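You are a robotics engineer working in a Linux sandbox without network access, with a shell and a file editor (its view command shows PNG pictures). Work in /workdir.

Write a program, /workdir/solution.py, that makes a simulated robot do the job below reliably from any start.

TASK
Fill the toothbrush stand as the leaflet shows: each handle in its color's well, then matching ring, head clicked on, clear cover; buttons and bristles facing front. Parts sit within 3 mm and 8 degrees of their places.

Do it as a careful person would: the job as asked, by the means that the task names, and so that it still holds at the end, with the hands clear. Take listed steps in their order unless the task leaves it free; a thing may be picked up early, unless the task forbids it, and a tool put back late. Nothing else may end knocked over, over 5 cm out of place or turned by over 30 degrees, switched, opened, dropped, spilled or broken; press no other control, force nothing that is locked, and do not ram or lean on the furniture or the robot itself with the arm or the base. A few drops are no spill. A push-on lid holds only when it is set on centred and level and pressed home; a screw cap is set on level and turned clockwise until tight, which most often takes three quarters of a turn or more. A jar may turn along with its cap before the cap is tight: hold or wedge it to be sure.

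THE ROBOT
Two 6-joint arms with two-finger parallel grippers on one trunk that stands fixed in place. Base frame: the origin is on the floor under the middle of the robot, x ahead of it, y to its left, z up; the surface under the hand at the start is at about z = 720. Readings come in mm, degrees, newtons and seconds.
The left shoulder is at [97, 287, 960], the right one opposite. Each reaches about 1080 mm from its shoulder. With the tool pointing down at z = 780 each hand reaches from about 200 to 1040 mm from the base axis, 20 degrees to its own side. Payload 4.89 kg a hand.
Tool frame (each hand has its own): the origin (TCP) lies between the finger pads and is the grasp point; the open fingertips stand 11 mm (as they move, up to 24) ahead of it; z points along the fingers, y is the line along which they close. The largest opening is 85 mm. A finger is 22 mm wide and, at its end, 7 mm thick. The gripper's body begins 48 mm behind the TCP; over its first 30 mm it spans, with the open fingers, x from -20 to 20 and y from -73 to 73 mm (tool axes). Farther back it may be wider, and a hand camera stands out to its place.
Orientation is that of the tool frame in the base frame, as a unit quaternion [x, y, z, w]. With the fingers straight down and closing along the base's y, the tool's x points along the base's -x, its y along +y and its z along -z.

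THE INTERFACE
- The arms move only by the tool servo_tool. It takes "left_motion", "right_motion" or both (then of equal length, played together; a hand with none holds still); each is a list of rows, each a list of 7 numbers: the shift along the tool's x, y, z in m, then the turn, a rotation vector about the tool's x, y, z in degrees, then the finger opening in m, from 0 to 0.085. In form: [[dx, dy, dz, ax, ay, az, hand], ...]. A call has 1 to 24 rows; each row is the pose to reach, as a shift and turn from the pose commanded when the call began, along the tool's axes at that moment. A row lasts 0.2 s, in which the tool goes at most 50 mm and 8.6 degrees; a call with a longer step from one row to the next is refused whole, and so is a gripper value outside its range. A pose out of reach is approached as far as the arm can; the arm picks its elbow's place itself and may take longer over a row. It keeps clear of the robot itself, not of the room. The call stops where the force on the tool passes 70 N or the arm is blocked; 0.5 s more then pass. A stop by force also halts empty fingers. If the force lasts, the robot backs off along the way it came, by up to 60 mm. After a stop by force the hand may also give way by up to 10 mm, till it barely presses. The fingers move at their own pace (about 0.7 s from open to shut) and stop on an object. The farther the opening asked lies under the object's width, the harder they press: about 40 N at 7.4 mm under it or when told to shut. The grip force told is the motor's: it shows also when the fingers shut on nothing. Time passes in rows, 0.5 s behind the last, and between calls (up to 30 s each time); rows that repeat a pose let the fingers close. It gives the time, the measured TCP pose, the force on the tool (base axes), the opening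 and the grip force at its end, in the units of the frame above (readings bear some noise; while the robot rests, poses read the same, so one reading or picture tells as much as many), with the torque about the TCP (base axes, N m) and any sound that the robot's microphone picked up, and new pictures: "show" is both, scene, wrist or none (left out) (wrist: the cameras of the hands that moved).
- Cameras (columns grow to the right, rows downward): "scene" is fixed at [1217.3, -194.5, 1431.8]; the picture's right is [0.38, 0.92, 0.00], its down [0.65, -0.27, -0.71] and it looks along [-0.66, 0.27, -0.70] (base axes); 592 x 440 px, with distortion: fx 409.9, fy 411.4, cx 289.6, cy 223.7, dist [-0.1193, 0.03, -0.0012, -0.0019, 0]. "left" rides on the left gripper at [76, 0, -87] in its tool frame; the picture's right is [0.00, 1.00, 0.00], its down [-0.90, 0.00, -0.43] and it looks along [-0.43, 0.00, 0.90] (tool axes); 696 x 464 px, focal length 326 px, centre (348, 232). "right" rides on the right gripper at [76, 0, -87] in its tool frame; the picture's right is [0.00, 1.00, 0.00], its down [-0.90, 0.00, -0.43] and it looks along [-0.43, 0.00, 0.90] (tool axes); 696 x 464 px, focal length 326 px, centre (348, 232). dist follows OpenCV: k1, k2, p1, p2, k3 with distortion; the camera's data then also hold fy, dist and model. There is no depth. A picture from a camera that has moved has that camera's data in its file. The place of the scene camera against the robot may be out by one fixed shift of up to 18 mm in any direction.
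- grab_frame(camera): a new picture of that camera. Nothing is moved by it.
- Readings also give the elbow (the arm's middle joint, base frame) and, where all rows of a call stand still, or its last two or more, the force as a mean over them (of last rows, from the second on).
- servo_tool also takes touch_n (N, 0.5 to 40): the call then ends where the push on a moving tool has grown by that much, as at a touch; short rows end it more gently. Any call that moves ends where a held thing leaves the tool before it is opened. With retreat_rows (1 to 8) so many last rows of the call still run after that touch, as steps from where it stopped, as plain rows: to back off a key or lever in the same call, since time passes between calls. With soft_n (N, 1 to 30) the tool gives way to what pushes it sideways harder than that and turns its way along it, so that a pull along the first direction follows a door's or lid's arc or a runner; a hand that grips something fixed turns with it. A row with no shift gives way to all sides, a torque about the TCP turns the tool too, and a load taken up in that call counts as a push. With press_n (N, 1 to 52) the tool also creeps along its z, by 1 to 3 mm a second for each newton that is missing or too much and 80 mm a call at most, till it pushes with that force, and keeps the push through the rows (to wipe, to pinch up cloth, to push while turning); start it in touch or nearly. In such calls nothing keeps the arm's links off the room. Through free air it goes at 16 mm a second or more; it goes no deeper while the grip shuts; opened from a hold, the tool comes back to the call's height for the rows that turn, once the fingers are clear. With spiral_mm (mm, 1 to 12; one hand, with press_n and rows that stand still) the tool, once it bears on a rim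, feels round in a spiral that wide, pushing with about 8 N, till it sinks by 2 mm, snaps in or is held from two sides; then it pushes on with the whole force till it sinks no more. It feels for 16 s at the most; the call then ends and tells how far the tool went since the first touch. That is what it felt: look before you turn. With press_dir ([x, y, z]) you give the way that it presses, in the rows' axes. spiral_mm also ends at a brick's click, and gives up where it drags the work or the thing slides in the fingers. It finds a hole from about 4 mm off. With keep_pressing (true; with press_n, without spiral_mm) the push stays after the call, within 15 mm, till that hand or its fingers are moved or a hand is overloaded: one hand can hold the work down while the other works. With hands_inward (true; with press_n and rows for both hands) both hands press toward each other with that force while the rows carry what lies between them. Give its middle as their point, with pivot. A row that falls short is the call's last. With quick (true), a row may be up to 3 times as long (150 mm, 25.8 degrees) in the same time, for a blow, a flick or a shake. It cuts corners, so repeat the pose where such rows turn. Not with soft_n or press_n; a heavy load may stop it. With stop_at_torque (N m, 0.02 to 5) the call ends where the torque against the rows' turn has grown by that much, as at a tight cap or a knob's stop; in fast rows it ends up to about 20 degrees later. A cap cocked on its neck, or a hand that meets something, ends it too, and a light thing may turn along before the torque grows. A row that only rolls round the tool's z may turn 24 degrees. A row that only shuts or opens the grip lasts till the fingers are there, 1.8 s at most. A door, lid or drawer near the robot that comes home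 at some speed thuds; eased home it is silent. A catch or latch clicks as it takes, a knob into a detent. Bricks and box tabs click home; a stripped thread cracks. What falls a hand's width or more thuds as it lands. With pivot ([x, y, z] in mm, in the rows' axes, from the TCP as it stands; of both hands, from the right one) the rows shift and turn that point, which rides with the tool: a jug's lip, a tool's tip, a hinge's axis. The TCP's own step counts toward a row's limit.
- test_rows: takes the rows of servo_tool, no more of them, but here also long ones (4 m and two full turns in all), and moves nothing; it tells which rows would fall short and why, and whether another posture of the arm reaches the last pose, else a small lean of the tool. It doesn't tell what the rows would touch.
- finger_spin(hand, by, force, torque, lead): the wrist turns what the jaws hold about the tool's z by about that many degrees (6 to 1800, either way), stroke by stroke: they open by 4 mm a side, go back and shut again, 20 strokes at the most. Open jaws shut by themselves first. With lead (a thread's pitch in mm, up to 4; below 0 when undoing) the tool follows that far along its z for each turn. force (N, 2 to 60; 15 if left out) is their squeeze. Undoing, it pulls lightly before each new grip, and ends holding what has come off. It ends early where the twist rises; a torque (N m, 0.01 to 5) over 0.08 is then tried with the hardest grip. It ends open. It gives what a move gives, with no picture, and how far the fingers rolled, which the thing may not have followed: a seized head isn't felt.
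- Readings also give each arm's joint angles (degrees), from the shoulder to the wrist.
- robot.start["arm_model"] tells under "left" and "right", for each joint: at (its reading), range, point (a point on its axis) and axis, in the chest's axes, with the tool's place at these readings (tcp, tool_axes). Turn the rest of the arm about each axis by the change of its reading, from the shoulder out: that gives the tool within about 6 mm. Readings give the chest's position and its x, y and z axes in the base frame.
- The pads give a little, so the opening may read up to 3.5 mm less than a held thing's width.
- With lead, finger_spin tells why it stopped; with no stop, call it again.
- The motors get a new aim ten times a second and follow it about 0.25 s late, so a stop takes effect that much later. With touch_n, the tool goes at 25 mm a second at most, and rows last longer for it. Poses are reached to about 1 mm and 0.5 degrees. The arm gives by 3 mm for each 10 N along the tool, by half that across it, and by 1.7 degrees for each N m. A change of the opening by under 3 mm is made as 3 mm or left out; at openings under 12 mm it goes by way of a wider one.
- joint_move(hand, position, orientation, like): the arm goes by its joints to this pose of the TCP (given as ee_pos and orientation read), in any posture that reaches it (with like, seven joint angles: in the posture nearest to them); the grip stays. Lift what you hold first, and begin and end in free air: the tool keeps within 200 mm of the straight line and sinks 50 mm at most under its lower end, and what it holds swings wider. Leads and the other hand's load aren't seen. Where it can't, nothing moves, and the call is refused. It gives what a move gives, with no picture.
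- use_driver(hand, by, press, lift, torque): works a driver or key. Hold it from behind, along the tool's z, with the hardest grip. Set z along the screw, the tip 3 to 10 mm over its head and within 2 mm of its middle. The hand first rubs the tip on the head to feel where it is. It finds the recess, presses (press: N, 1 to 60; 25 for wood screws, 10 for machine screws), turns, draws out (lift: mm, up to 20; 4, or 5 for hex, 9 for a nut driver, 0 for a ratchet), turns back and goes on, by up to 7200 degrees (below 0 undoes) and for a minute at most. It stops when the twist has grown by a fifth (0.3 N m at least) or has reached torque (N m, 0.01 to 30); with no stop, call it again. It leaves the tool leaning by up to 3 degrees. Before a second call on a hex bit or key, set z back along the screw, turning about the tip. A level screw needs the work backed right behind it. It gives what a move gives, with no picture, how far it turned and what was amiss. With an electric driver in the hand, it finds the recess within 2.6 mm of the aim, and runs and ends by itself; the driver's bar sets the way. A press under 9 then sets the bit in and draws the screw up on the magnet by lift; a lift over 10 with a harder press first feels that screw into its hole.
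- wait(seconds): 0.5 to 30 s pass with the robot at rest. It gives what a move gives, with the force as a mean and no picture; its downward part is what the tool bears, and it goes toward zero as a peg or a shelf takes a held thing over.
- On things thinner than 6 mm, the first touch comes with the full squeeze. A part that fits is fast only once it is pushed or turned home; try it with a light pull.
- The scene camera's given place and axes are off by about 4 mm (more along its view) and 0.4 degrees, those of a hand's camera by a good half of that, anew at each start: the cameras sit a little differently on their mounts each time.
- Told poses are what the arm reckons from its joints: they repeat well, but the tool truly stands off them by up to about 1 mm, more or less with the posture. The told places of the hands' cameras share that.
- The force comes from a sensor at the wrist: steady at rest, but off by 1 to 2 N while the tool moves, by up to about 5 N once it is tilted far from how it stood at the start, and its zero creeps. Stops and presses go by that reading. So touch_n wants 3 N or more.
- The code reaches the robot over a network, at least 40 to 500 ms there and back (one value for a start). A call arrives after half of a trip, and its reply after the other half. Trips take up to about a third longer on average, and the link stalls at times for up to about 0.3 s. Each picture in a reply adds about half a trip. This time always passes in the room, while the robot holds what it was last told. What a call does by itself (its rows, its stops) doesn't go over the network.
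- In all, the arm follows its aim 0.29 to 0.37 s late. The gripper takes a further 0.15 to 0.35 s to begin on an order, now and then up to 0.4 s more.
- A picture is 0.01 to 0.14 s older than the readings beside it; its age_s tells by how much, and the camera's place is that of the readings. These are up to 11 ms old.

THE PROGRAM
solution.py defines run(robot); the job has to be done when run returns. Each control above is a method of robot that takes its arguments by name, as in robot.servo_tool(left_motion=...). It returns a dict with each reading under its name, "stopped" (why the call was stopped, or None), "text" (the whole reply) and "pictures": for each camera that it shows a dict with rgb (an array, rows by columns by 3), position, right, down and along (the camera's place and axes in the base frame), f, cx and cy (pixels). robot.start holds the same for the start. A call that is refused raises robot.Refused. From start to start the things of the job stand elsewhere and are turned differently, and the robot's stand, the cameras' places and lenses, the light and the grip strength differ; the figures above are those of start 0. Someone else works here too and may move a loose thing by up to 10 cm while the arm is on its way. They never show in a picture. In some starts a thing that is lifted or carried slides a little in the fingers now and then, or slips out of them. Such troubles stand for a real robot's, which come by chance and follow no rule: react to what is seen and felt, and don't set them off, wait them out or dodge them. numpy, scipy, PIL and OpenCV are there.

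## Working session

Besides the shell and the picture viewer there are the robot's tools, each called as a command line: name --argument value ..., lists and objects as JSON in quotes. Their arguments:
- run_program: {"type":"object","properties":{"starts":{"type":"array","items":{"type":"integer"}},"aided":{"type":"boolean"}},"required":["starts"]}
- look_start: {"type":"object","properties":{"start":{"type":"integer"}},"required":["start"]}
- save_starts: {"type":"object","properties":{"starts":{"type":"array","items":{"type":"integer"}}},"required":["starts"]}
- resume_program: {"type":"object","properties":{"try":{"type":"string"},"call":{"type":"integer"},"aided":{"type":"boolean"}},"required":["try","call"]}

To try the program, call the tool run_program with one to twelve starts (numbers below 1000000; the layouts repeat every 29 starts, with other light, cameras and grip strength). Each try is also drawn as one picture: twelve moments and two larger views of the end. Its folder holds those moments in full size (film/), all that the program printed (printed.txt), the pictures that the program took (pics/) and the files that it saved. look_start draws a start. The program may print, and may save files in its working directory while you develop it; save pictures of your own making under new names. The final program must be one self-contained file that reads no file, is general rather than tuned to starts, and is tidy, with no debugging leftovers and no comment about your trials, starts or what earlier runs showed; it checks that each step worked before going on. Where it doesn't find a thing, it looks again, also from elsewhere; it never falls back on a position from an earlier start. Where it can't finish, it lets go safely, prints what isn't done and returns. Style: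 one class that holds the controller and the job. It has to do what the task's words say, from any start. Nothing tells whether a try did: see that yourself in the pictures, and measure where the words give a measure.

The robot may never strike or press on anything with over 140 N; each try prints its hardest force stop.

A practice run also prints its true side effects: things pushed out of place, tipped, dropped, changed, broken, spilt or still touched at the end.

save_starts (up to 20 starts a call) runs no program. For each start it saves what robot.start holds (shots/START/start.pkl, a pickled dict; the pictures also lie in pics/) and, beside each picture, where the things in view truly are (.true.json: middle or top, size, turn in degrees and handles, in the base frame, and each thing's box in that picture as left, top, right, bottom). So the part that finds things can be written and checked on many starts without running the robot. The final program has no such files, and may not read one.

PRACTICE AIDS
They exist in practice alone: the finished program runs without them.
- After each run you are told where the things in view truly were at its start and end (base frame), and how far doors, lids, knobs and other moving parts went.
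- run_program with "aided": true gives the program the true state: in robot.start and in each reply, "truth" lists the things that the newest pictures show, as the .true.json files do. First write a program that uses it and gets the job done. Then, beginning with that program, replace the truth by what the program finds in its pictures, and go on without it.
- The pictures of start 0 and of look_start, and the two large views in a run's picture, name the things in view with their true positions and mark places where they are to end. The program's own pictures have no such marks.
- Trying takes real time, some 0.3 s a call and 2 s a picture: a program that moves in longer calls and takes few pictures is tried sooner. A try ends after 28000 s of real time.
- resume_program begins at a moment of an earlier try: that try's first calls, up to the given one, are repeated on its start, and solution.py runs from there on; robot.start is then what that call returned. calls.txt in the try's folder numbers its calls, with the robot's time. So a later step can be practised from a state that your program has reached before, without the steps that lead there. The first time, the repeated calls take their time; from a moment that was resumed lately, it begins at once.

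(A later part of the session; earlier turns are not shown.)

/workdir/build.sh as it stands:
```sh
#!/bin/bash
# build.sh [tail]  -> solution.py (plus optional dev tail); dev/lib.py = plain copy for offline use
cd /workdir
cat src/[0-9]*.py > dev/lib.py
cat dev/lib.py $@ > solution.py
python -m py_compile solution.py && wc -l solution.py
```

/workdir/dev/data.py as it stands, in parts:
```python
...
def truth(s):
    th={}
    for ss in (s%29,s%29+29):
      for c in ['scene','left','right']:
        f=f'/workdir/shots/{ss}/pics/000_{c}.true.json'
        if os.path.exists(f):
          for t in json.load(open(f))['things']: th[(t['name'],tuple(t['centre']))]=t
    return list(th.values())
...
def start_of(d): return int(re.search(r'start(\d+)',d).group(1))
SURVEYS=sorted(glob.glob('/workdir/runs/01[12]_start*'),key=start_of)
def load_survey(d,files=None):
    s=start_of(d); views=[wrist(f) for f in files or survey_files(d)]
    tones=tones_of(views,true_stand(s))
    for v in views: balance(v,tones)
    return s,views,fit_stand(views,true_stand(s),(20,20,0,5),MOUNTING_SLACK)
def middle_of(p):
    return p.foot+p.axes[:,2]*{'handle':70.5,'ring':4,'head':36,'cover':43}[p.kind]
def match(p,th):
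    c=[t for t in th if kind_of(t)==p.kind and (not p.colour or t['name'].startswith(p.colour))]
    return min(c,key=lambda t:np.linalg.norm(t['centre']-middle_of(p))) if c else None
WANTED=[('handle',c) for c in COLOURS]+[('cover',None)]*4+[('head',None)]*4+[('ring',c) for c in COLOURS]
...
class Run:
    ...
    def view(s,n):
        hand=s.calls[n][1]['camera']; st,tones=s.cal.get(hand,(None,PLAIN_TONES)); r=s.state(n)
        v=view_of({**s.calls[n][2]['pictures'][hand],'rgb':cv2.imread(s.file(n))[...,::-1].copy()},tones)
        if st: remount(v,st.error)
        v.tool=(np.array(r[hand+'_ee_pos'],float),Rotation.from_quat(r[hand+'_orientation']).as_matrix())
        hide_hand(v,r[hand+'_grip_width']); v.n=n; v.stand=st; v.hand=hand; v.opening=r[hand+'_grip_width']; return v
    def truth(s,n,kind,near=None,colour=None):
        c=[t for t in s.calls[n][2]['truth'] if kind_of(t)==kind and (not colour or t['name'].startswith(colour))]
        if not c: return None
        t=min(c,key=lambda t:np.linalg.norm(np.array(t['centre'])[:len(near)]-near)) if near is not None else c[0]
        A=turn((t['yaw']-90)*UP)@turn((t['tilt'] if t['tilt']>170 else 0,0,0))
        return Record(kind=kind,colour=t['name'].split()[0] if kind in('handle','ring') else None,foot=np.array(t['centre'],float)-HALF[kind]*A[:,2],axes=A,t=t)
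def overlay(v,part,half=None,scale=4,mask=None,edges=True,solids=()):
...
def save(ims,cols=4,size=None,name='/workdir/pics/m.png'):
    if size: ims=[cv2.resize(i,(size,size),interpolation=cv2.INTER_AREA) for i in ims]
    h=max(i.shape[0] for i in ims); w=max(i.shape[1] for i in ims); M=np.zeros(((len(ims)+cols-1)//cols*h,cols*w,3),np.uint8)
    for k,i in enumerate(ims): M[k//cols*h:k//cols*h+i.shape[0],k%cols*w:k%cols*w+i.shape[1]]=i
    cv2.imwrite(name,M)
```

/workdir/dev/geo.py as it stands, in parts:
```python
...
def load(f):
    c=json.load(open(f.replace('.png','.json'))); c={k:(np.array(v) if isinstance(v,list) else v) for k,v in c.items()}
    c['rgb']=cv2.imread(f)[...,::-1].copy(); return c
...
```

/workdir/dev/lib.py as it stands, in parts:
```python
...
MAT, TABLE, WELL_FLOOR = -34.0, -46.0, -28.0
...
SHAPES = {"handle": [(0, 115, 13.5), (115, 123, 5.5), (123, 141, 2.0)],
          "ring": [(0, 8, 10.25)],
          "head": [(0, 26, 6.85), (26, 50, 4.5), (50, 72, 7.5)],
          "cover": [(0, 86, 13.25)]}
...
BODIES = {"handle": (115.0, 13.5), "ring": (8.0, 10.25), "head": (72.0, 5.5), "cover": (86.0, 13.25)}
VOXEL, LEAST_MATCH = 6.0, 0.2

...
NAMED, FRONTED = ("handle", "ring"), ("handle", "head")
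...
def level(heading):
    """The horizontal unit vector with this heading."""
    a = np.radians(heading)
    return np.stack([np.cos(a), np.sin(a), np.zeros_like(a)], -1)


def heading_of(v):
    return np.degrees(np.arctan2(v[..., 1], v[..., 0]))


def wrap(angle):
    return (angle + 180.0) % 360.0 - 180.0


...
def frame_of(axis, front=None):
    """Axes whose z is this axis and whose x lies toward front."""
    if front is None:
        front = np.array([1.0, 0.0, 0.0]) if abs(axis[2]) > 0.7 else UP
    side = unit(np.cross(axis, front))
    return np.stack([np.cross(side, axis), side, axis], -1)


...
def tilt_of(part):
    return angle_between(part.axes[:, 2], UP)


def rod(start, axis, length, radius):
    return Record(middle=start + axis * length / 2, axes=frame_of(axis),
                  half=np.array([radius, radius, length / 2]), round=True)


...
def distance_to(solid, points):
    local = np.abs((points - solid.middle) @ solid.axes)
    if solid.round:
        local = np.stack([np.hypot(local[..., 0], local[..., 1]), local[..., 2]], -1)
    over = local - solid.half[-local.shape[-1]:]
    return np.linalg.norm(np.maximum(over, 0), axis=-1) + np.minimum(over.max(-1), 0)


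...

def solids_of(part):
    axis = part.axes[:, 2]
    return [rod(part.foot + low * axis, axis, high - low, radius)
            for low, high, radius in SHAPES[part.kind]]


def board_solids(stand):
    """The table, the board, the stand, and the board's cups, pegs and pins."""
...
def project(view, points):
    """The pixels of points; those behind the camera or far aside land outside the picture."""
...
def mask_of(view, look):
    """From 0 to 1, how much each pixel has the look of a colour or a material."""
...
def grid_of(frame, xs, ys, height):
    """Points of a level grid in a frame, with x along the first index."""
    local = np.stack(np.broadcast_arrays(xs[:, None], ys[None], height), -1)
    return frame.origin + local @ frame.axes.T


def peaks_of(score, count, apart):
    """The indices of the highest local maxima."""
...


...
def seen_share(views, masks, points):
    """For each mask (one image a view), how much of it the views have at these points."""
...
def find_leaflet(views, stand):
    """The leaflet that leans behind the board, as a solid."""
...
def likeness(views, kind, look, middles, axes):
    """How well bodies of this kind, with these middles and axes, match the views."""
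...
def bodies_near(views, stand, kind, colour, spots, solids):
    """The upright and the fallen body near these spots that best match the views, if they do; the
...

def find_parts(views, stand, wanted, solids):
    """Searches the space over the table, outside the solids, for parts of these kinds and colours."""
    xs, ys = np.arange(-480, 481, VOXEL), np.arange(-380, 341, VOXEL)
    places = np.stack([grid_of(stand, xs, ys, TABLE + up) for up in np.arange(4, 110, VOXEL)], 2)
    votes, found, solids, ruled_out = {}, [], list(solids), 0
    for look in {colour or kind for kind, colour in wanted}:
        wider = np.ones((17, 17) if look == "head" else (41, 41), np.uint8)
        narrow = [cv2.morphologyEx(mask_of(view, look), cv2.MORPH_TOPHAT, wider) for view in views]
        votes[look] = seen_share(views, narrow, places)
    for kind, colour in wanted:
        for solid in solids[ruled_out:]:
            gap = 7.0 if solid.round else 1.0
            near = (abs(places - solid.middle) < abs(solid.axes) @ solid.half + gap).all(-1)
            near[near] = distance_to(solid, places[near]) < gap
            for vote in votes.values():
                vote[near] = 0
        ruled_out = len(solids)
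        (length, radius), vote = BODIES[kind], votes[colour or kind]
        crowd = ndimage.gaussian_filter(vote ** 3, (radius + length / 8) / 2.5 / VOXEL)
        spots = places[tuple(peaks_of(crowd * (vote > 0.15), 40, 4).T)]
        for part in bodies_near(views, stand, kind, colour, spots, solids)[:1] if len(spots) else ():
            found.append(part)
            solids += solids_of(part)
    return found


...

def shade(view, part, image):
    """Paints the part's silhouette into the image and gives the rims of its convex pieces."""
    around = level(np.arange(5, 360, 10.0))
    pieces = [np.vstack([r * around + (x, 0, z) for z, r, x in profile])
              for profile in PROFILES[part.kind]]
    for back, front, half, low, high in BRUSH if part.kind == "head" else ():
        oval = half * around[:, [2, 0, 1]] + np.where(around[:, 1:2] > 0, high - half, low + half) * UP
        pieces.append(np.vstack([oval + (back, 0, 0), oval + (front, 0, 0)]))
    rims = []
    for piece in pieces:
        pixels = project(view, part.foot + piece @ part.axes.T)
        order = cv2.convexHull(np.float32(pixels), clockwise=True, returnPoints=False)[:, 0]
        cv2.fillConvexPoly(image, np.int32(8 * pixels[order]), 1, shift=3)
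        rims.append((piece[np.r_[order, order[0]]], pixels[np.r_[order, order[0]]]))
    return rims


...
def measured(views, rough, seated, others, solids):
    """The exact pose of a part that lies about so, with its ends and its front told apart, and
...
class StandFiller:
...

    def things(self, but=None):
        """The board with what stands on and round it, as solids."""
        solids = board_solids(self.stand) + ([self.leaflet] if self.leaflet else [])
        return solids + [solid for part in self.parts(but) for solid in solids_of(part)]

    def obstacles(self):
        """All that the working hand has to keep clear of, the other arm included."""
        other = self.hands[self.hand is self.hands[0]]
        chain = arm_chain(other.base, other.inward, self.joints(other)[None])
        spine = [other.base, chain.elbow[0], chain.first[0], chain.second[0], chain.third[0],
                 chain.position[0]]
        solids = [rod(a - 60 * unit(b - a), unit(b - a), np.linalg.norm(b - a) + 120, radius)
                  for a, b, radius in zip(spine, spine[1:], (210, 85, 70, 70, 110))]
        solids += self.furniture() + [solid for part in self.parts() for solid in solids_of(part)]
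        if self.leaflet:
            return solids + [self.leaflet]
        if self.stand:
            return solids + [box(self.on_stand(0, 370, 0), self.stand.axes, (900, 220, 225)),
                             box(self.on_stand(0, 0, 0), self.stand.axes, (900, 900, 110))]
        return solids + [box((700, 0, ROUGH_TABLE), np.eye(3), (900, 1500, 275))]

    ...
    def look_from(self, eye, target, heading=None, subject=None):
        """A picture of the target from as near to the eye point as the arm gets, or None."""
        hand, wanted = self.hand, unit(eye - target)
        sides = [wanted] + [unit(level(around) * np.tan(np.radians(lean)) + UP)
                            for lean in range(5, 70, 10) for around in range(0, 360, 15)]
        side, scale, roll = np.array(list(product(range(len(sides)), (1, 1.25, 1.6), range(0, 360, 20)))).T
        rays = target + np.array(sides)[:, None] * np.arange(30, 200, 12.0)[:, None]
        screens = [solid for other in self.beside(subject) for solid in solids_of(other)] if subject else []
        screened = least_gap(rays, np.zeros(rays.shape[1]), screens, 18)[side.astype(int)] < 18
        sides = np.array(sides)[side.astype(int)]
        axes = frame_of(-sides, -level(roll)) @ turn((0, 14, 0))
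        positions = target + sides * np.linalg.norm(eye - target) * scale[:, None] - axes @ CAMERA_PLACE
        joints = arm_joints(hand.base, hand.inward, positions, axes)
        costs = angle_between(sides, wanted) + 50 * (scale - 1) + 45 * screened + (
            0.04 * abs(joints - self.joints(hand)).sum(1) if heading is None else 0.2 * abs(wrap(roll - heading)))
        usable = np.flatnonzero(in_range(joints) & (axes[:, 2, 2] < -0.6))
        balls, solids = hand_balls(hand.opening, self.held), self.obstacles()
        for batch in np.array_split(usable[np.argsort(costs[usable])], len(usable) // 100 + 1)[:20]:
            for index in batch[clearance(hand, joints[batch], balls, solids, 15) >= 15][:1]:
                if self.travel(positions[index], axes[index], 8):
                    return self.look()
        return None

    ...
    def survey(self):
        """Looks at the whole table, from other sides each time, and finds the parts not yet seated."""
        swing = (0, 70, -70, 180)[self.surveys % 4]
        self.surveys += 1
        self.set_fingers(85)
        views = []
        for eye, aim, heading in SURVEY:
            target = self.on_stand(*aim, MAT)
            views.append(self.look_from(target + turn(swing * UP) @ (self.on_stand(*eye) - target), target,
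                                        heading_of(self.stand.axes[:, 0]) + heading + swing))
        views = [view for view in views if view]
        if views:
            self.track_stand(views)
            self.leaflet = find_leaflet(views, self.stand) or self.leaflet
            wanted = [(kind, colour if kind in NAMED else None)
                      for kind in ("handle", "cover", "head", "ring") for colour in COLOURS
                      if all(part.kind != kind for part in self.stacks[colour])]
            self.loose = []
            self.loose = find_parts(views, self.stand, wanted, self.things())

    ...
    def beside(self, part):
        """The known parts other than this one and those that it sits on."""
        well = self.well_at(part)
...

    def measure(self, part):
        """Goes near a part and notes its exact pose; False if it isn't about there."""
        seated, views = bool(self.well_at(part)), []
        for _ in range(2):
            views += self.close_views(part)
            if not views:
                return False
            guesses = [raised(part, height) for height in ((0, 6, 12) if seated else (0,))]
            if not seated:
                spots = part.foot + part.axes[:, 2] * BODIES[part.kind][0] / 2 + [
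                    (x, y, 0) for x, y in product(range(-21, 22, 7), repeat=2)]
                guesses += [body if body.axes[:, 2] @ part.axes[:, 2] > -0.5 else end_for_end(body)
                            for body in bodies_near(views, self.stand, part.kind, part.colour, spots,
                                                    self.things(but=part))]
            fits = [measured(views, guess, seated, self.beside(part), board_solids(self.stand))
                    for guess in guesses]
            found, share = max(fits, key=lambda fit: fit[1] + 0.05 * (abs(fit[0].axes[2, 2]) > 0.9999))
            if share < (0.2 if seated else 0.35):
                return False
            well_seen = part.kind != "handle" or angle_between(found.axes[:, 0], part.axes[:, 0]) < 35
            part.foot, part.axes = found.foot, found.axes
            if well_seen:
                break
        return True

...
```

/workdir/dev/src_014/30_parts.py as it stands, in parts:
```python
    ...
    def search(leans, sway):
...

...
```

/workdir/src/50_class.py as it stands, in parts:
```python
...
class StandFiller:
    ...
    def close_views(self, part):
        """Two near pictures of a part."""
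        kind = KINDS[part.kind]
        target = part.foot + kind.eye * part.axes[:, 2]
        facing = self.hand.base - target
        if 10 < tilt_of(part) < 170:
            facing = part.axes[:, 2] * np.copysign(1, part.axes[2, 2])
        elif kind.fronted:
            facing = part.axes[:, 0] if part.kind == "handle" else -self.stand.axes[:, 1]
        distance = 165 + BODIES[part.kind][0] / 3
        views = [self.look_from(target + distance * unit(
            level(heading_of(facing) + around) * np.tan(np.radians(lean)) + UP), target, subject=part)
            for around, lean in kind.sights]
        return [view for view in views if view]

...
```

```bash
cd /workdir && sed -i 's/elif kind.fronted:/elif part.kind in FRONTED:/' src/50_class.py && grep -n fronted src/*.py; ./build.sh dev/tail_log.py; grep -A17 'survey ()' runs/015_start10/log.txt | cut -c1-130; grep -A17 'survey ()' runs/015_start3/log.txt | cut -c1-130;  grep -E 'fit_stand|feel' runs/015*/log.txt | cut -c1-170; python - <<'E'
import json,pickle
print(json.dumps([t for t in json.load(open('shots/14/pics/000_scene.true.json'))['things'] if 'cover' in t['name']][1]))
s=pickle.load(open('shots/14/start.pkl','rb')); print(s.keys()); print({k:v for k,v in s['pictures']['left'].items() if k!='rgb'})
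E
```

```text
1634 solution.py
  66 survey () -> None
         <pink handle 883.1,16.1,801.6 y-30.0 T0.0@0> TRUE [880.0, 18.0, 803.0] y-30.0 T0 d[ 3.1 -1.9 -1.4]
         <blue handle 481.7,19.6,801.6 y48.0 T0.0@0> TRUE [480.0, 18.0, 803.0] y40.0 T0 d[ 1.7  1.6 -1.4]
         <yellow handle 956.7,15.2,801.6 y48.0 T0.0@0> TRUE [955.0, 18.0, 803.0] y60.0 T0 d[ 1.7 -2.8 -1.4]
         <green handle 408.3,19.5,801.6 y-24.0 T0.0@0> TRUE [405.0, 18.0, 803.0] y-55.0 T0 d[ 3.3  1.5 -1.4]
         < cover 593.9,-128.7,774.1 y90.0 T0.0@0> TRUE [594.0, -130.0, 775.0] y40.0 T0 d[-0.1  1.3 -0.9]
         < cover 832.4,138.5,732.2 y178.5 T89.9@-92> TRUE [831.0, 141.0, 733.0] y-1.0 T90 d[ 1.4 -2.5 -0.8]
         < cover 777.4,133.1,732.1 y-178.8 T90.0@-89> TRUE [775.0, 134.0, 733.0] y2.0 T90 d[ 2.4 -0.9 -0.9]
         < cover 804.2,141.0,734.9 y52.8 T86.6@143> TRUE [831.0, 141.0, 733.0] y-1.0 T90 d[-26.8  -0.    1.9]
         < head 769.1,-86.5,767.1 y90.0 T0.0@0> TRUE [770.0, -87.0, 768.0] y55.0 T0 d[-0.9  0.5 -0.9]
         < head 709.7,-85.8,767.1 y90.0 T0.0@0> TRUE [710.0, -88.0, 768.0] y10.0 T0 d[-0.3  2.2 -0.9]
         < head 651.6,-85.9,767.1 y90.0 T0.0@0> TRUE [650.0, -87.0, 768.0] y-40.0 T0 d[ 1.6  1.1 -0.9]
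         < head 590.2,-84.8,767.1 y90.0 T0.0@0> TRUE [590.0, -87.0, 768.0] y25.0 T0 d[ 0.2  2.2 -0.9]
         <pink ring 566.7,-192.1,731.2 y179.5 T54.5@-90> TRUE [567.0, -193.0, 731.0] y105.0 T54 d[-0.3  0.9  0.2]
         <blue ring 879.8,-139.5,735.1 y90.0 T0.0@0> TRUE [880.0, -137.0, 736.0] y0.0 T0 d[-0.2 -2.5 -0.9]
         <yellow ring 519.3,-197.7,729.0 y75.4 T42.8@21> TRUE [517.0, -199.0, 724.0] y64.0 T0 d[2.3 1.3 5. ]
         <green ring 815.5,-139.2,735.1 y90.0 T0.0@0> TRUE [815.0, -137.0, 736.0] y0.0 T0 d[ 0.5 -2.2 -0.9] [6.4s]
  66 > fill (handle pink) t=168
  67 survey () -> None
         <pink handle 880.0,-29.7,801.8 y-30.0 T0.0@0> TRUE [880.0, -32.0, 803.0] y-30.0 T0 d[ 0.   2.3 -1.2]
         <blue handle 479.9,-33.2,801.8 y42.0 T0.0@0> TRUE [480.0, -32.0, 803.0] y40.0 T0 d[-0.1 -1.2 -1.2]
         <yellow handle 956.1,-30.1,801.8 y48.0 T0.0@0> TRUE [955.0, -32.0, 803.0] y60.0 T0 d[ 1.1  1.9 -1.2]
         <green handle 405.3,-32.5,801.8 y-66.0 T0.0@0> TRUE [405.0, -32.0, 803.0] y-55.0 T0 d[ 0.3 -0.5 -1.2]
         < cover 447.6,-160.0,774.3 y90.0 T0.0@0> TRUE [446.0, -160.0, 775.0] y20.0 T0 d[ 1.6  0.  -0.7]
         < cover 955.8,-173.7,774.3 y90.0 T0.0@0> TRUE [955.0, -174.0, 775.0] y29.0 T0 d[ 0.8  0.3 -0.7]
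         < cover 375.0,-181.6,774.3 y90.0 T0.0@0> TRUE [374.0, -181.0, 775.0] y150.0 T0 d[ 1.  -0.6 -0.7]
         < cover 803.5,28.0,774.3 y90.0 T0.0@0> TRUE [803.0, 29.0, 775.0] y-98.0 T0 d[ 0.5 -1.  -0.7]
         < head 768.5,-135.2,767.3 y90.0 T0.0@0> TRUE [770.0, -137.0, 768.0] y55.0 T0 d[-1.5  1.8 -0.7]
         < head 589.5,-134.5,767.3 y90.0 T0.0@0> TRUE [590.0, -137.0, 768.0] y25.0 T0 d[-0.5  2.5 -0.7]
         < head 709.2,-135.0,767.3 y90.0 T0.0@0> TRUE [710.0, -138.0, 768.0] y10.0 T0 d[-0.8  3.  -0.7]
         < head 650.4,-135.2,767.3 y90.0 T0.0@0> TRUE [650.0, -137.0, 768.0] y-40.0 T0 d[ 0.4  1.8 -0.7]
         <pink ring 548.1,-251.0,723.3 y90.0 T0.0@0> TRUE [548.0, -251.0, 724.0] y79.0 T0 d[ 0.1  0.  -0.7]
         <blue ring 875.9,-216.0,735.3 y90.0 T0.0@0> TRUE [875.0, -218.0, 736.0] y-26.0 T0 d[ 0.9  2.  -0.7]
         <yellow ring 483.8,-263.0,723.3 y90.0 T0.0@0> TRUE [483.0, -263.0, 724.0] y-148.0 T180 d[ 0.8  0.  -0.7]
         <green ring 815.1,-186.1,735.3 y90.0 T0.0@0> TRUE [815.0, -187.0, 736.0] y0.0 T0 d[ 0.1  0.9 -0.7] [6.4s]
  67 > fill (handle pink) t=151
runs/015_start10/log.txt:  19   fit_stand () -> <stand [680.75  12.18 765.64] -0.15 [-1.03 -1.28 -1.69  0.24 -0.01  0.05]> [0.0s]
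runs/015_start10/log.txt:  25   feel_stand () -> 764.94 [0.0s]
runs/015_start10/log.txt:  25   fit_stand () -> <stand [680.76  12.18 764.94] -0.15 [-1.04 -1.58 -1.06  0.24 -0.01  0.05]> [0.0s]
runs/015_start10/log.txt:  42   fit_stand () -> <stand [680.76  13.11 765.14] -0.47 [ 1.1  -2.39 -0.59 -0.09 -0.18 -0.06]> [0.0s]
runs/015_start10/log.txt:  49   feel_stand () -> 765.14 [0.0s]
runs/015_start10/log.txt:  49   fit_stand () -> <stand [680.76  13.11 765.14] -0.47 [ 1.1  -2.4  -0.58 -0.09 -0.18 -0.06]> [0.0s]
runs/015_start10/log.txt:  66   fit_stand () -> <stand [680.85  12.84 765.14] -0.37 []> [0.0s]
runs/015_start3/log.txt:  19   fit_stand () -> <stand [680.23 -37.24 764.77] 0.05 [ 1.8  -1.73 -1.04  0.15  0.03  0.  ]> [0.0s]
runs/015_start3/log.txt:  25   feel_stand () -> 765.24 [0.0s]
runs/015_start3/log.txt:  25   fit_stand () -> <stand [680.23 -37.24 765.24] 0.05 [ 1.8  -1.52 -1.45  0.15  0.03  0.  ]> [0.0s]
runs/015_start3/log.txt:  43   fit_stand () -> <stand [680.44 -36.56 766.62] 0.06 [-0.14 -0.47 -0.34 -0.06  0.21  0.12]> [0.0s]
runs/015_start3/log.txt:  50   feel_stand () -> 765.34 [0.0s]
runs/015_start3/log.txt:  50   fit_stand () -> <stand [680.44 -36.56 765.34] 0.06 [-0.14 -1.03  0.81 -0.07  0.21  0.12]> [0.0s]
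runs/015_start3/log.txt:  67   fit_stand () -> <stand [680.28 -36.48 765.34] 0.02 []> [0.0s]
{"name": "brush cover", "centre": [539.0, 272.0, 749.0], "size": [27.0, 26.0, 86.0], "yaw": 174.0, "tilt": 68, "foot_top_z": [718.0, 780.0], "box": [175, 182, 209, 220]}
dict_keys(['stopped', 'text', 't', 'left_ee_pos', 'left_orientation', 'left_contact_force', 'left_ft_torque', 'left_grip_width', 'left_finger_force', 'left_joint angles', 'left_elbow', 'right_ee_pos', 'right_orientation', 'right_contact_force', 'right_ft_torque', 'right_grip_width', 'right_finger_force', 'right_joint angles', 'right_elbow', 'chest position', 'chest axes', 'pictures', 'arm_model'])
{'position': array([ 431.7,  353.4, 1133. ]), 'right': array([2.e-03, 1.e+00, 7.e-04]), 'down': array([ 0.9031, -0.0021,  0.4292]), 'along': array([ 4.292e-01, -3.000e-04, -9.031e-01]), 'f': 326.0, 'cx': 348.0, 'cy': 232.0, 'age_s': 0.099}
```

```bash
cd /workdir && cat > dev/t1.py <<'E'
from data import *
r=Run('015_start10')
ims=[]
ns=r.shots[-7:]
for n in ns:
    v=r.view(n)
    p=Record(kind='cover',colour=None,foot=np.array([375,129-43,733.]),axes=frame_of(level(90.)))
    ims+= [overlay(v,p,half=60,scale=2,edges=False),overlay(v,p,half=60,scale=2,edges=None,mask='cover')]
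    print(n,likeness([v],'cover','cover',np.array([[375,129,733.]]),level(np.array([90.]))),project(v,p.foot))
save(ims,6)
vs=[r.view(n) for n in ns]
print(likeness(vs,'cover','cover',np.array([[375,129,733.],[804,141,735],[831,141,733]]),level(np.array([90.,143,90]))))
E
cd dev && python t1.py
```

```text
52 [0.3] [416.61 110.6 ]
54 [0.11] [439.21 260.34]
56 [0.02] [561.73 309.64]
58 [0.13] [294.46 470.06]
62 [0.] [-39.66 236.58]
64 [0.] [390.95 -97.44]
66 [0.42] [253.65 177.27]
[0.36 0.47 0.56]
```

View /workdir/pics/m.png

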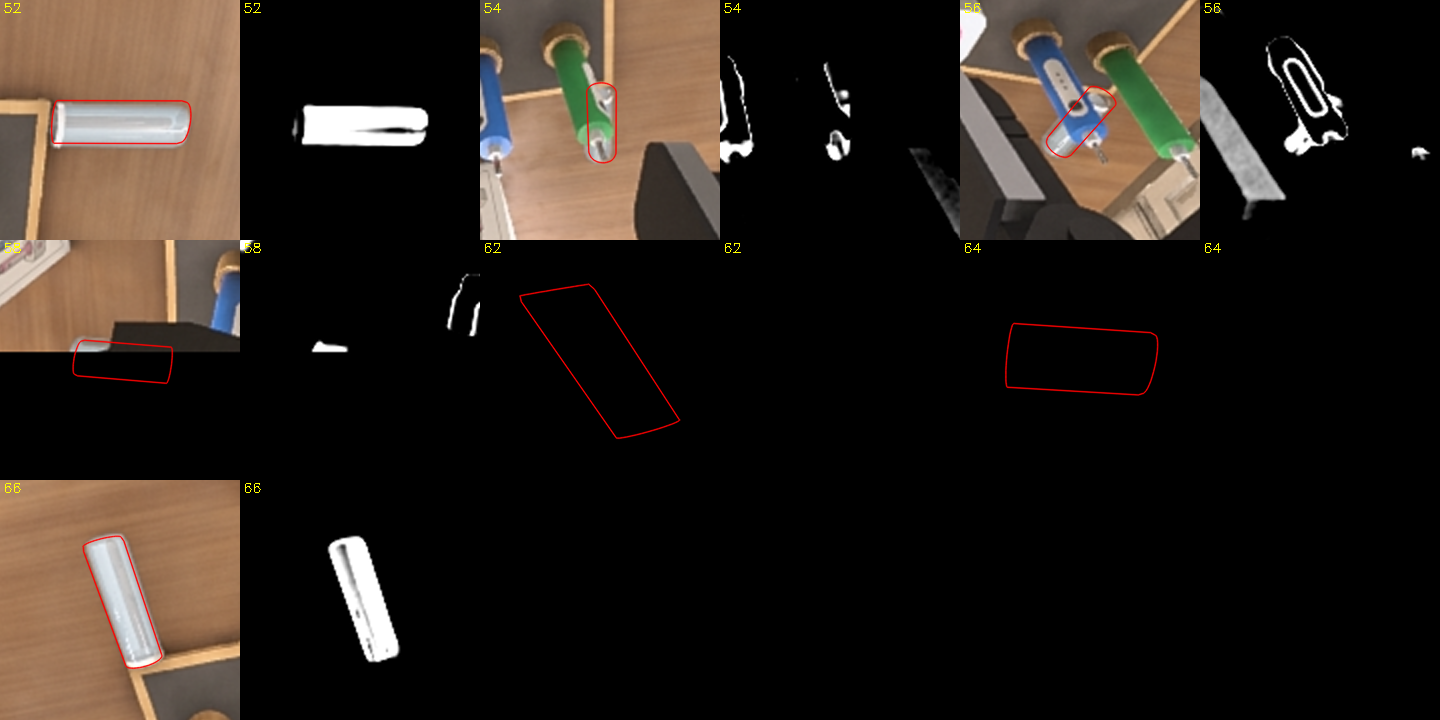

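```bash
cd /workdir && python - <<'E'
P='src/30_parts.py'
s=open(P).read()
a=s.index('def find_parts')
s=s[:a]+'''def find_parts(views, stand, wanted, known, solids):
    """Searches the space over the table for parts of these kinds and colours. What the solids, the
    known parts and each part found take up or hide is left out of the further search."""
    xs, ys = np.arange(-480, 481, VOXEL), np.arange(-380, 341, VOXEL)
    places = np.stack([grid_of(stand, xs, ys, TABLE + up) for up in np.arange(4, 110, VOXEL)], 2)
    votes, found, taken = {}, [], []
    for look in {colour or kind for kind, colour in wanted}:
        wider = np.ones((17, 17) if look == "head" else (41, 41), np.uint8)
        narrow = [cv2.morphologyEx(mask_of(view, look), cv2.MORPH_TOPHAT, wider) for view in views]
        votes[look] = seen_share(views, narrow, places)

    def leave_out(parts, solids=()):
        for view, part in product(views, parts):
            shade(view, part, view.free, 0)
        for solid in [*solids, *solids_of(*parts)]:
            gap = 7.0 if solid.round else 1.0
            near = (abs(places - solid.middle) < abs(solid.axes) @ solid.half + gap).all(-1)
            near[near] = distance_to(solid, places[near]) < gap
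            for vote in votes.values():
                vote[near] = 0
            taken.append(solid)

    leave_out(known, solids)
    for kind, colour in wanted:
        (length, radius), vote = BODIES[kind], votes[colour or kind]
        crowd = ndimage.gaussian_filter(vote ** 3, (radius + length / 8) / 2.5 / VOXEL)
        spots = places[tuple(peaks_of(crowd * (vote > 0.15), 40, 4).T)]
        bodies = bodies_near(views, stand, kind, colour, spots, taken) if len(spots) else []
        if bodies:
            part, share = best_fit(views, bodies, False, [], board_solids(stand))
            part = part if share > FAIR else bodies[0]
            part.share = share
            found.append(part)
            leave_out([part])
    return found
'''
open(P,'w').write(s)
def sub(f,a,b,n=1):
    s=open(f).read(); assert s.count(a)>=1,(f,a); assert n==0 or s.count(a)==n,(f,a,s.count(a)); open(f,'w').write(s.replace(a,b))
sub('src/10_geom.py','''def solids_of(part):
    axis = part.axes[:, 2]
    return [rod(part.foot + low * axis, axis, high - low, radius)
            for low, high, radius in SHAPES[part.kind]]''','''def solids_of(*parts):
    return [rod(part.foot + low * part.axes[:, 2], part.axes[:, 2], high - low, radius)
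            for part in parts for low, high, radius in SHAPES[part.kind]]''')
F='src/35_fit.py'
sub(F,'def shade(view, part, image):','def shade(view, part, image, value=1):')
sub(F,'np.int32(8 * pixels[order]), 1, shift=3)','np.int32(8 * pixels[order]), value, shift=3)')
open(F,'a').write('''

def best_fit(views, guesses, seated, others, solids):
    """The best of the poses measured from these guesses, with its share; an upright one is favoured."""
    return max((measured(views, guess, seated, others, solids) for guess in guesses),
               key=lambda fit: fit[1] + 0.05 * (abs(fit[0].axes[2, 2]) > 0.9999))
''')
C='src/50_class.py'
sub(C,'''            fits = [measured(views, guess, seated, self.beside(part), board_solids(self.stand))
                    for guess in guesses]
            found, share = max(fits, key=lambda fit: fit[1] + 0.05 * (abs(fit[0].axes[2, 2]) > 0.9999))
''','''            found, share = best_fit(views, guesses, seated, self.beside(part), board_solids(self.stand))
''')
sub(C,"self.loose = find_parts(views, self.stand, wanted, self.things())","self.loose = find_parts(views, self.stand, wanted, self.parts(), self.fixtures())")
sub(C,'''        solids = board_solids(self.stand) + ([self.leaflet] if self.leaflet else [])
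        return solids + [solid for part in self.parts(but) for solid in solids_of(part)]''','''        return self.fixtures() + solids_of(*self.parts(but))''')
sub(C,'''    def things(self''','''    def fixtures(self):
        return board_solids(self.stand) + ([self.leaflet] if self.leaflet else [])

    def things(self''')
sub(C,"[solid for part in self.parts() for solid in solids_of(part)]","solids_of(*self.parts())")
sub(C,"[solid for other in self.beside(subject) for solid in solids_of(other)] if subject else []","solids_of(*self.beside(subject)) if subject else []")
sub('src/00_head.py','VOXEL, LEAST_MATCH = 6.0, 0.2','VOXEL, LEAST_MATCH, FAIR = 6.0, 0.2, 0.3')
E
./build.sh dev/tail_log.py; cat > dev/t_find.py <<'E'
from data import *
import lib
def sets():
    for d in SURVEYS:
        try: s,views,st=load_survey(d)
        except Exception as e: continue
        if st: yield s,views,st,truth(s)
    for name,k in (('014',6+6),('015_start10',12),('015_start3',12)):
        r=Run(name); ns=r.shots[k:k+7]; vs=[r.view(n) for n in ns]; yield start_of(r.d),vs,vs[0].stand,truth(start_of(r.d))
if __name__=='__main__':
  for s,views,st,th in sets():
    if len(sys.argv)>1 and str(s) not in sys.argv[1:]: continue
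    t0=time.time(); lf=find_leaflet(views,st)
    parts=find_parts(views,st,WANTED,[],board_solids(st)+([lf] if lf else []))
    out=[]
    for p in parts:
        t=match(p,th); d=np.linalg.norm(t['centre']-middle_of(p)) if t else 99
        dt=abs(90-abs(90-tilt_of(p))-(90-abs(90-t['tilt']))) if t else 0
        dy=abs(wrap(heading_of(p.axes[:,0])+90-t['yaw'])) if t and p.kind in FRONTED else 0
        out.append(f"{p.kind[:2]}{d:.0f}/{p.share:.2f}"+(f"!T{dt:.0f}" if dt>8 else '')+(f"!y{dy:.0f}" if dy>12 else '')+('!flip' if t and p.kind=='ring' and abs(tilt_of(p)-t['tilt'])>60 else ''))
    print(s,len(parts),bool(lf),f"{time.time()-t0:.0f}s",' '.join(out).replace('/0.','/'),flush=True)
E
cd dev && python t_find.py
```

```text
1650 solution.py
0 16 True 10s ha1/90 ha1/86 ha1/91 ha1/88 co1/98 co0/86 co0/86 co0/70 he0/94 he0/90 he1/91 he0/90 ri0/97 ri0/91 ri0/86 ri0/98
3 16 True 10s ha1/83 ha1/69 ha1/87 ha1/90 co1/96 co1/96 co1/83 co0/74 he1/89 he1/92 he1/91 he1/89 ri2/92!T20 ri0/88 ri4/92!T24!flip ri1/98
5 16 True 10s ha1/84 ha1/69 ha1/88 ha2/90 co1/92 co2/93 co1/87 co1/89 he1/87 he1/90 he1/89 he1/91 ri4/94!T17 ri1/94 ri1/88 ri1/98
10 16 True 11s ha1/81 ha1/74 ha1/88 ha1/88 co1/96 co1/84 co2/84 co1/79 he1/89 he2/89 he1/88 he1/91 ri1/90 ri1/96 ri3/89!T33 ri1/97
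12 16 True 11s ha2/85 ha1/76 ha1/88 ha1/89 co1/96 co1/99 co1/91 co1/83 he1/91 he1/85 he1/90 he0/82 ri1/88 ri1/93 ri1/93 ri1/98
14 16 True 11s ha1/91 ha1/77 ha1/92 ha1/86 co1/91 co1/84 co4/88 co2/91 he1/89 he1/91 he2/90 he1/92 ri1/96 ri1/98 ri1/97 ri1/96
18 16 True 10s ha2/89 ha2/89 ha2/92 ha1/90 co2/85 co1/90 co2/89 co2/88 he1/90 he1/91 he1/90 he1/93 ri4/91!T22!flip ri1/96 ri2/98 ri1/98
19 16 True 8s ha27/87!y125 ha1/64 ha1/84 ha1/87 co1/93 co1/91 co12/94!T18 co0/84 he0/91 he0/90 he1/86 he1/91 ri1/99 ri0/96 ri2/94 ri1/96!T12
20 16 True 10s ha1/82 ha1/76 ha1/88 ha1/90 co1/98 co1/90 co1/92 co1/87 he1/91 he1/91 he1/90 he1/93 ri1/97 ri1/93 ri1/84 ri1/98
21 16 True 10s ha2/81 ha2/76 ha2/84 ha1/88 co2/98 co1/87 co1/78 co1/77 he2/89 he3/89 he2/93 he2/92 ri2/95 ri2/88 ri3/73 ri2/95
25 16 True 10s ha2/87 ha1/84 ha2/91 ha1/90 co1/99 co1/89 co1/92 co2/88 he1/90 he2/86 he1/87 he1/92 ri1/97 ri1/93 ri1/96 ri1/96
26 16 True 10s ha1/83 ha1/74 ha1/88 ha1/87 co0/97 co1/84 co144/86 co1/89 he0/88 he1/91 he0/91 he0/93 ri0/90 ri0/99 ri1/94 ri0/98
0 16 True 10s ha8/60 ha8/43 ha8/41!y16 ha9/62 co8/52 co5/43 co8/52 co4/46 he5/39!y174 he3/34!y165 he2/24!y130 he4/35 ri7/47!T44 ri5/53!flip ri3/49!flip ri3/52!T87!flip
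10 16 True 10s ha4/68 ha4/69 ha4/79 ha4/74 co2/81 co3/82 co3/72 co1/65 he2/71 he1/61 he1/58 he2/60 ri2/71 ri2/86 ri2/66 ri1/82
3 16 True 10s ha2/82 ha1/78 ha2/88 ha1/87 co1/95 co2/98 co1/86 co1/81 he1/88 he1/90 he1/91 he1/90 ri1/81 ri1/93 ri2/87!T24!flip ri1/95
```

```bash
cd /workdir && python tab.py $(seq 0 28) 2>/dev/null | grep -E '^==|^ +(H|B) ' | awk '/^==/{n=$2} /T[0-9]/&&!/^==/{print n, $0}' | cut -c1-170; python tab.py 19 26 | cut -c1-170; cat > dev/t1.py <<'E'
from t_find import *
ims=[]
for s,views,st,th in sets():
    if s not in (19,26): continue
    lf=find_leaflet(views,st); fr=[v.free.copy() for v in views]
    parts=find_parts(views,st,WANTED,[],board_solids(st)+([lf] if lf else []))
    for v,f in zip(views,fr): v.free=f
    p=parts[0] if s==19 else parts[6]
    print(s,middle_of(p),tilt_of(p))
    for v in views:
        q=project(v,middle_of(p))
        if 20<q[0]<676 and 20<q[1]<400: ims.append(overlay(v,p,half=70,scale=2,edges=False))
save(ims,5)
E
cd dev && python t1.py
```

```text
==  19 16 cam [ 577.9 -165.9 1705.9] (440, 592, 3) 447 326.0 (464, 696, 3) L [710.5, 326.1, 1000.5] R [522.0, -203.3, 1068.3] [-0.1, -0.1, 960.0]
   H g 405,68,803 y-55; b 480,68,803 y40; p 880,68,803 y-30; y 955,68,803 y60
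   B  590,-37,768 y25;  650,-37,768 y-40;  710,-37,768 y10;  770,-37,768 y55
   R y 433,-143,731 y3 T53; p 545,-101,736 y175; g 848,-144,730 y-154 T47; b 871,-69,736 y165
   C  348,177,733 y-158 T90;  475,154,763 y63;  815,175,740 y133 T81;  850,-17,775 y0
==  26 16 cam [ 606.2 -255.5 1760. ] (440, 592, 3) 533 326.0 (464, 696, 3) L [520.8, 207.4, 1079.0] R [542.6, -139.8, 1014.9] [0.1, 0.1, 960.0]
   H g 405,68,803 y-55; b 480,68,803 y40; p 880,68,803 y-30; y 955,68,803 y60
   B  590,-37,768 y25;  650,-37,768 y-40;  710,-38,768 y10;  770,-37,768 y55
   R p 485,-127,736 y-24; y 620,-144,730 y-120 T49; g 815,-87,736 y0; b 880,-87,736 y0
   C  313,130,733 y84 T90;  920,-17,775 y0;  950,-182,733 y-178 T90
19 [881.03  67.9  776.2 ] 179.29015719294816
26 [304.53 -13.46 732.96] 89.78738354855844
```

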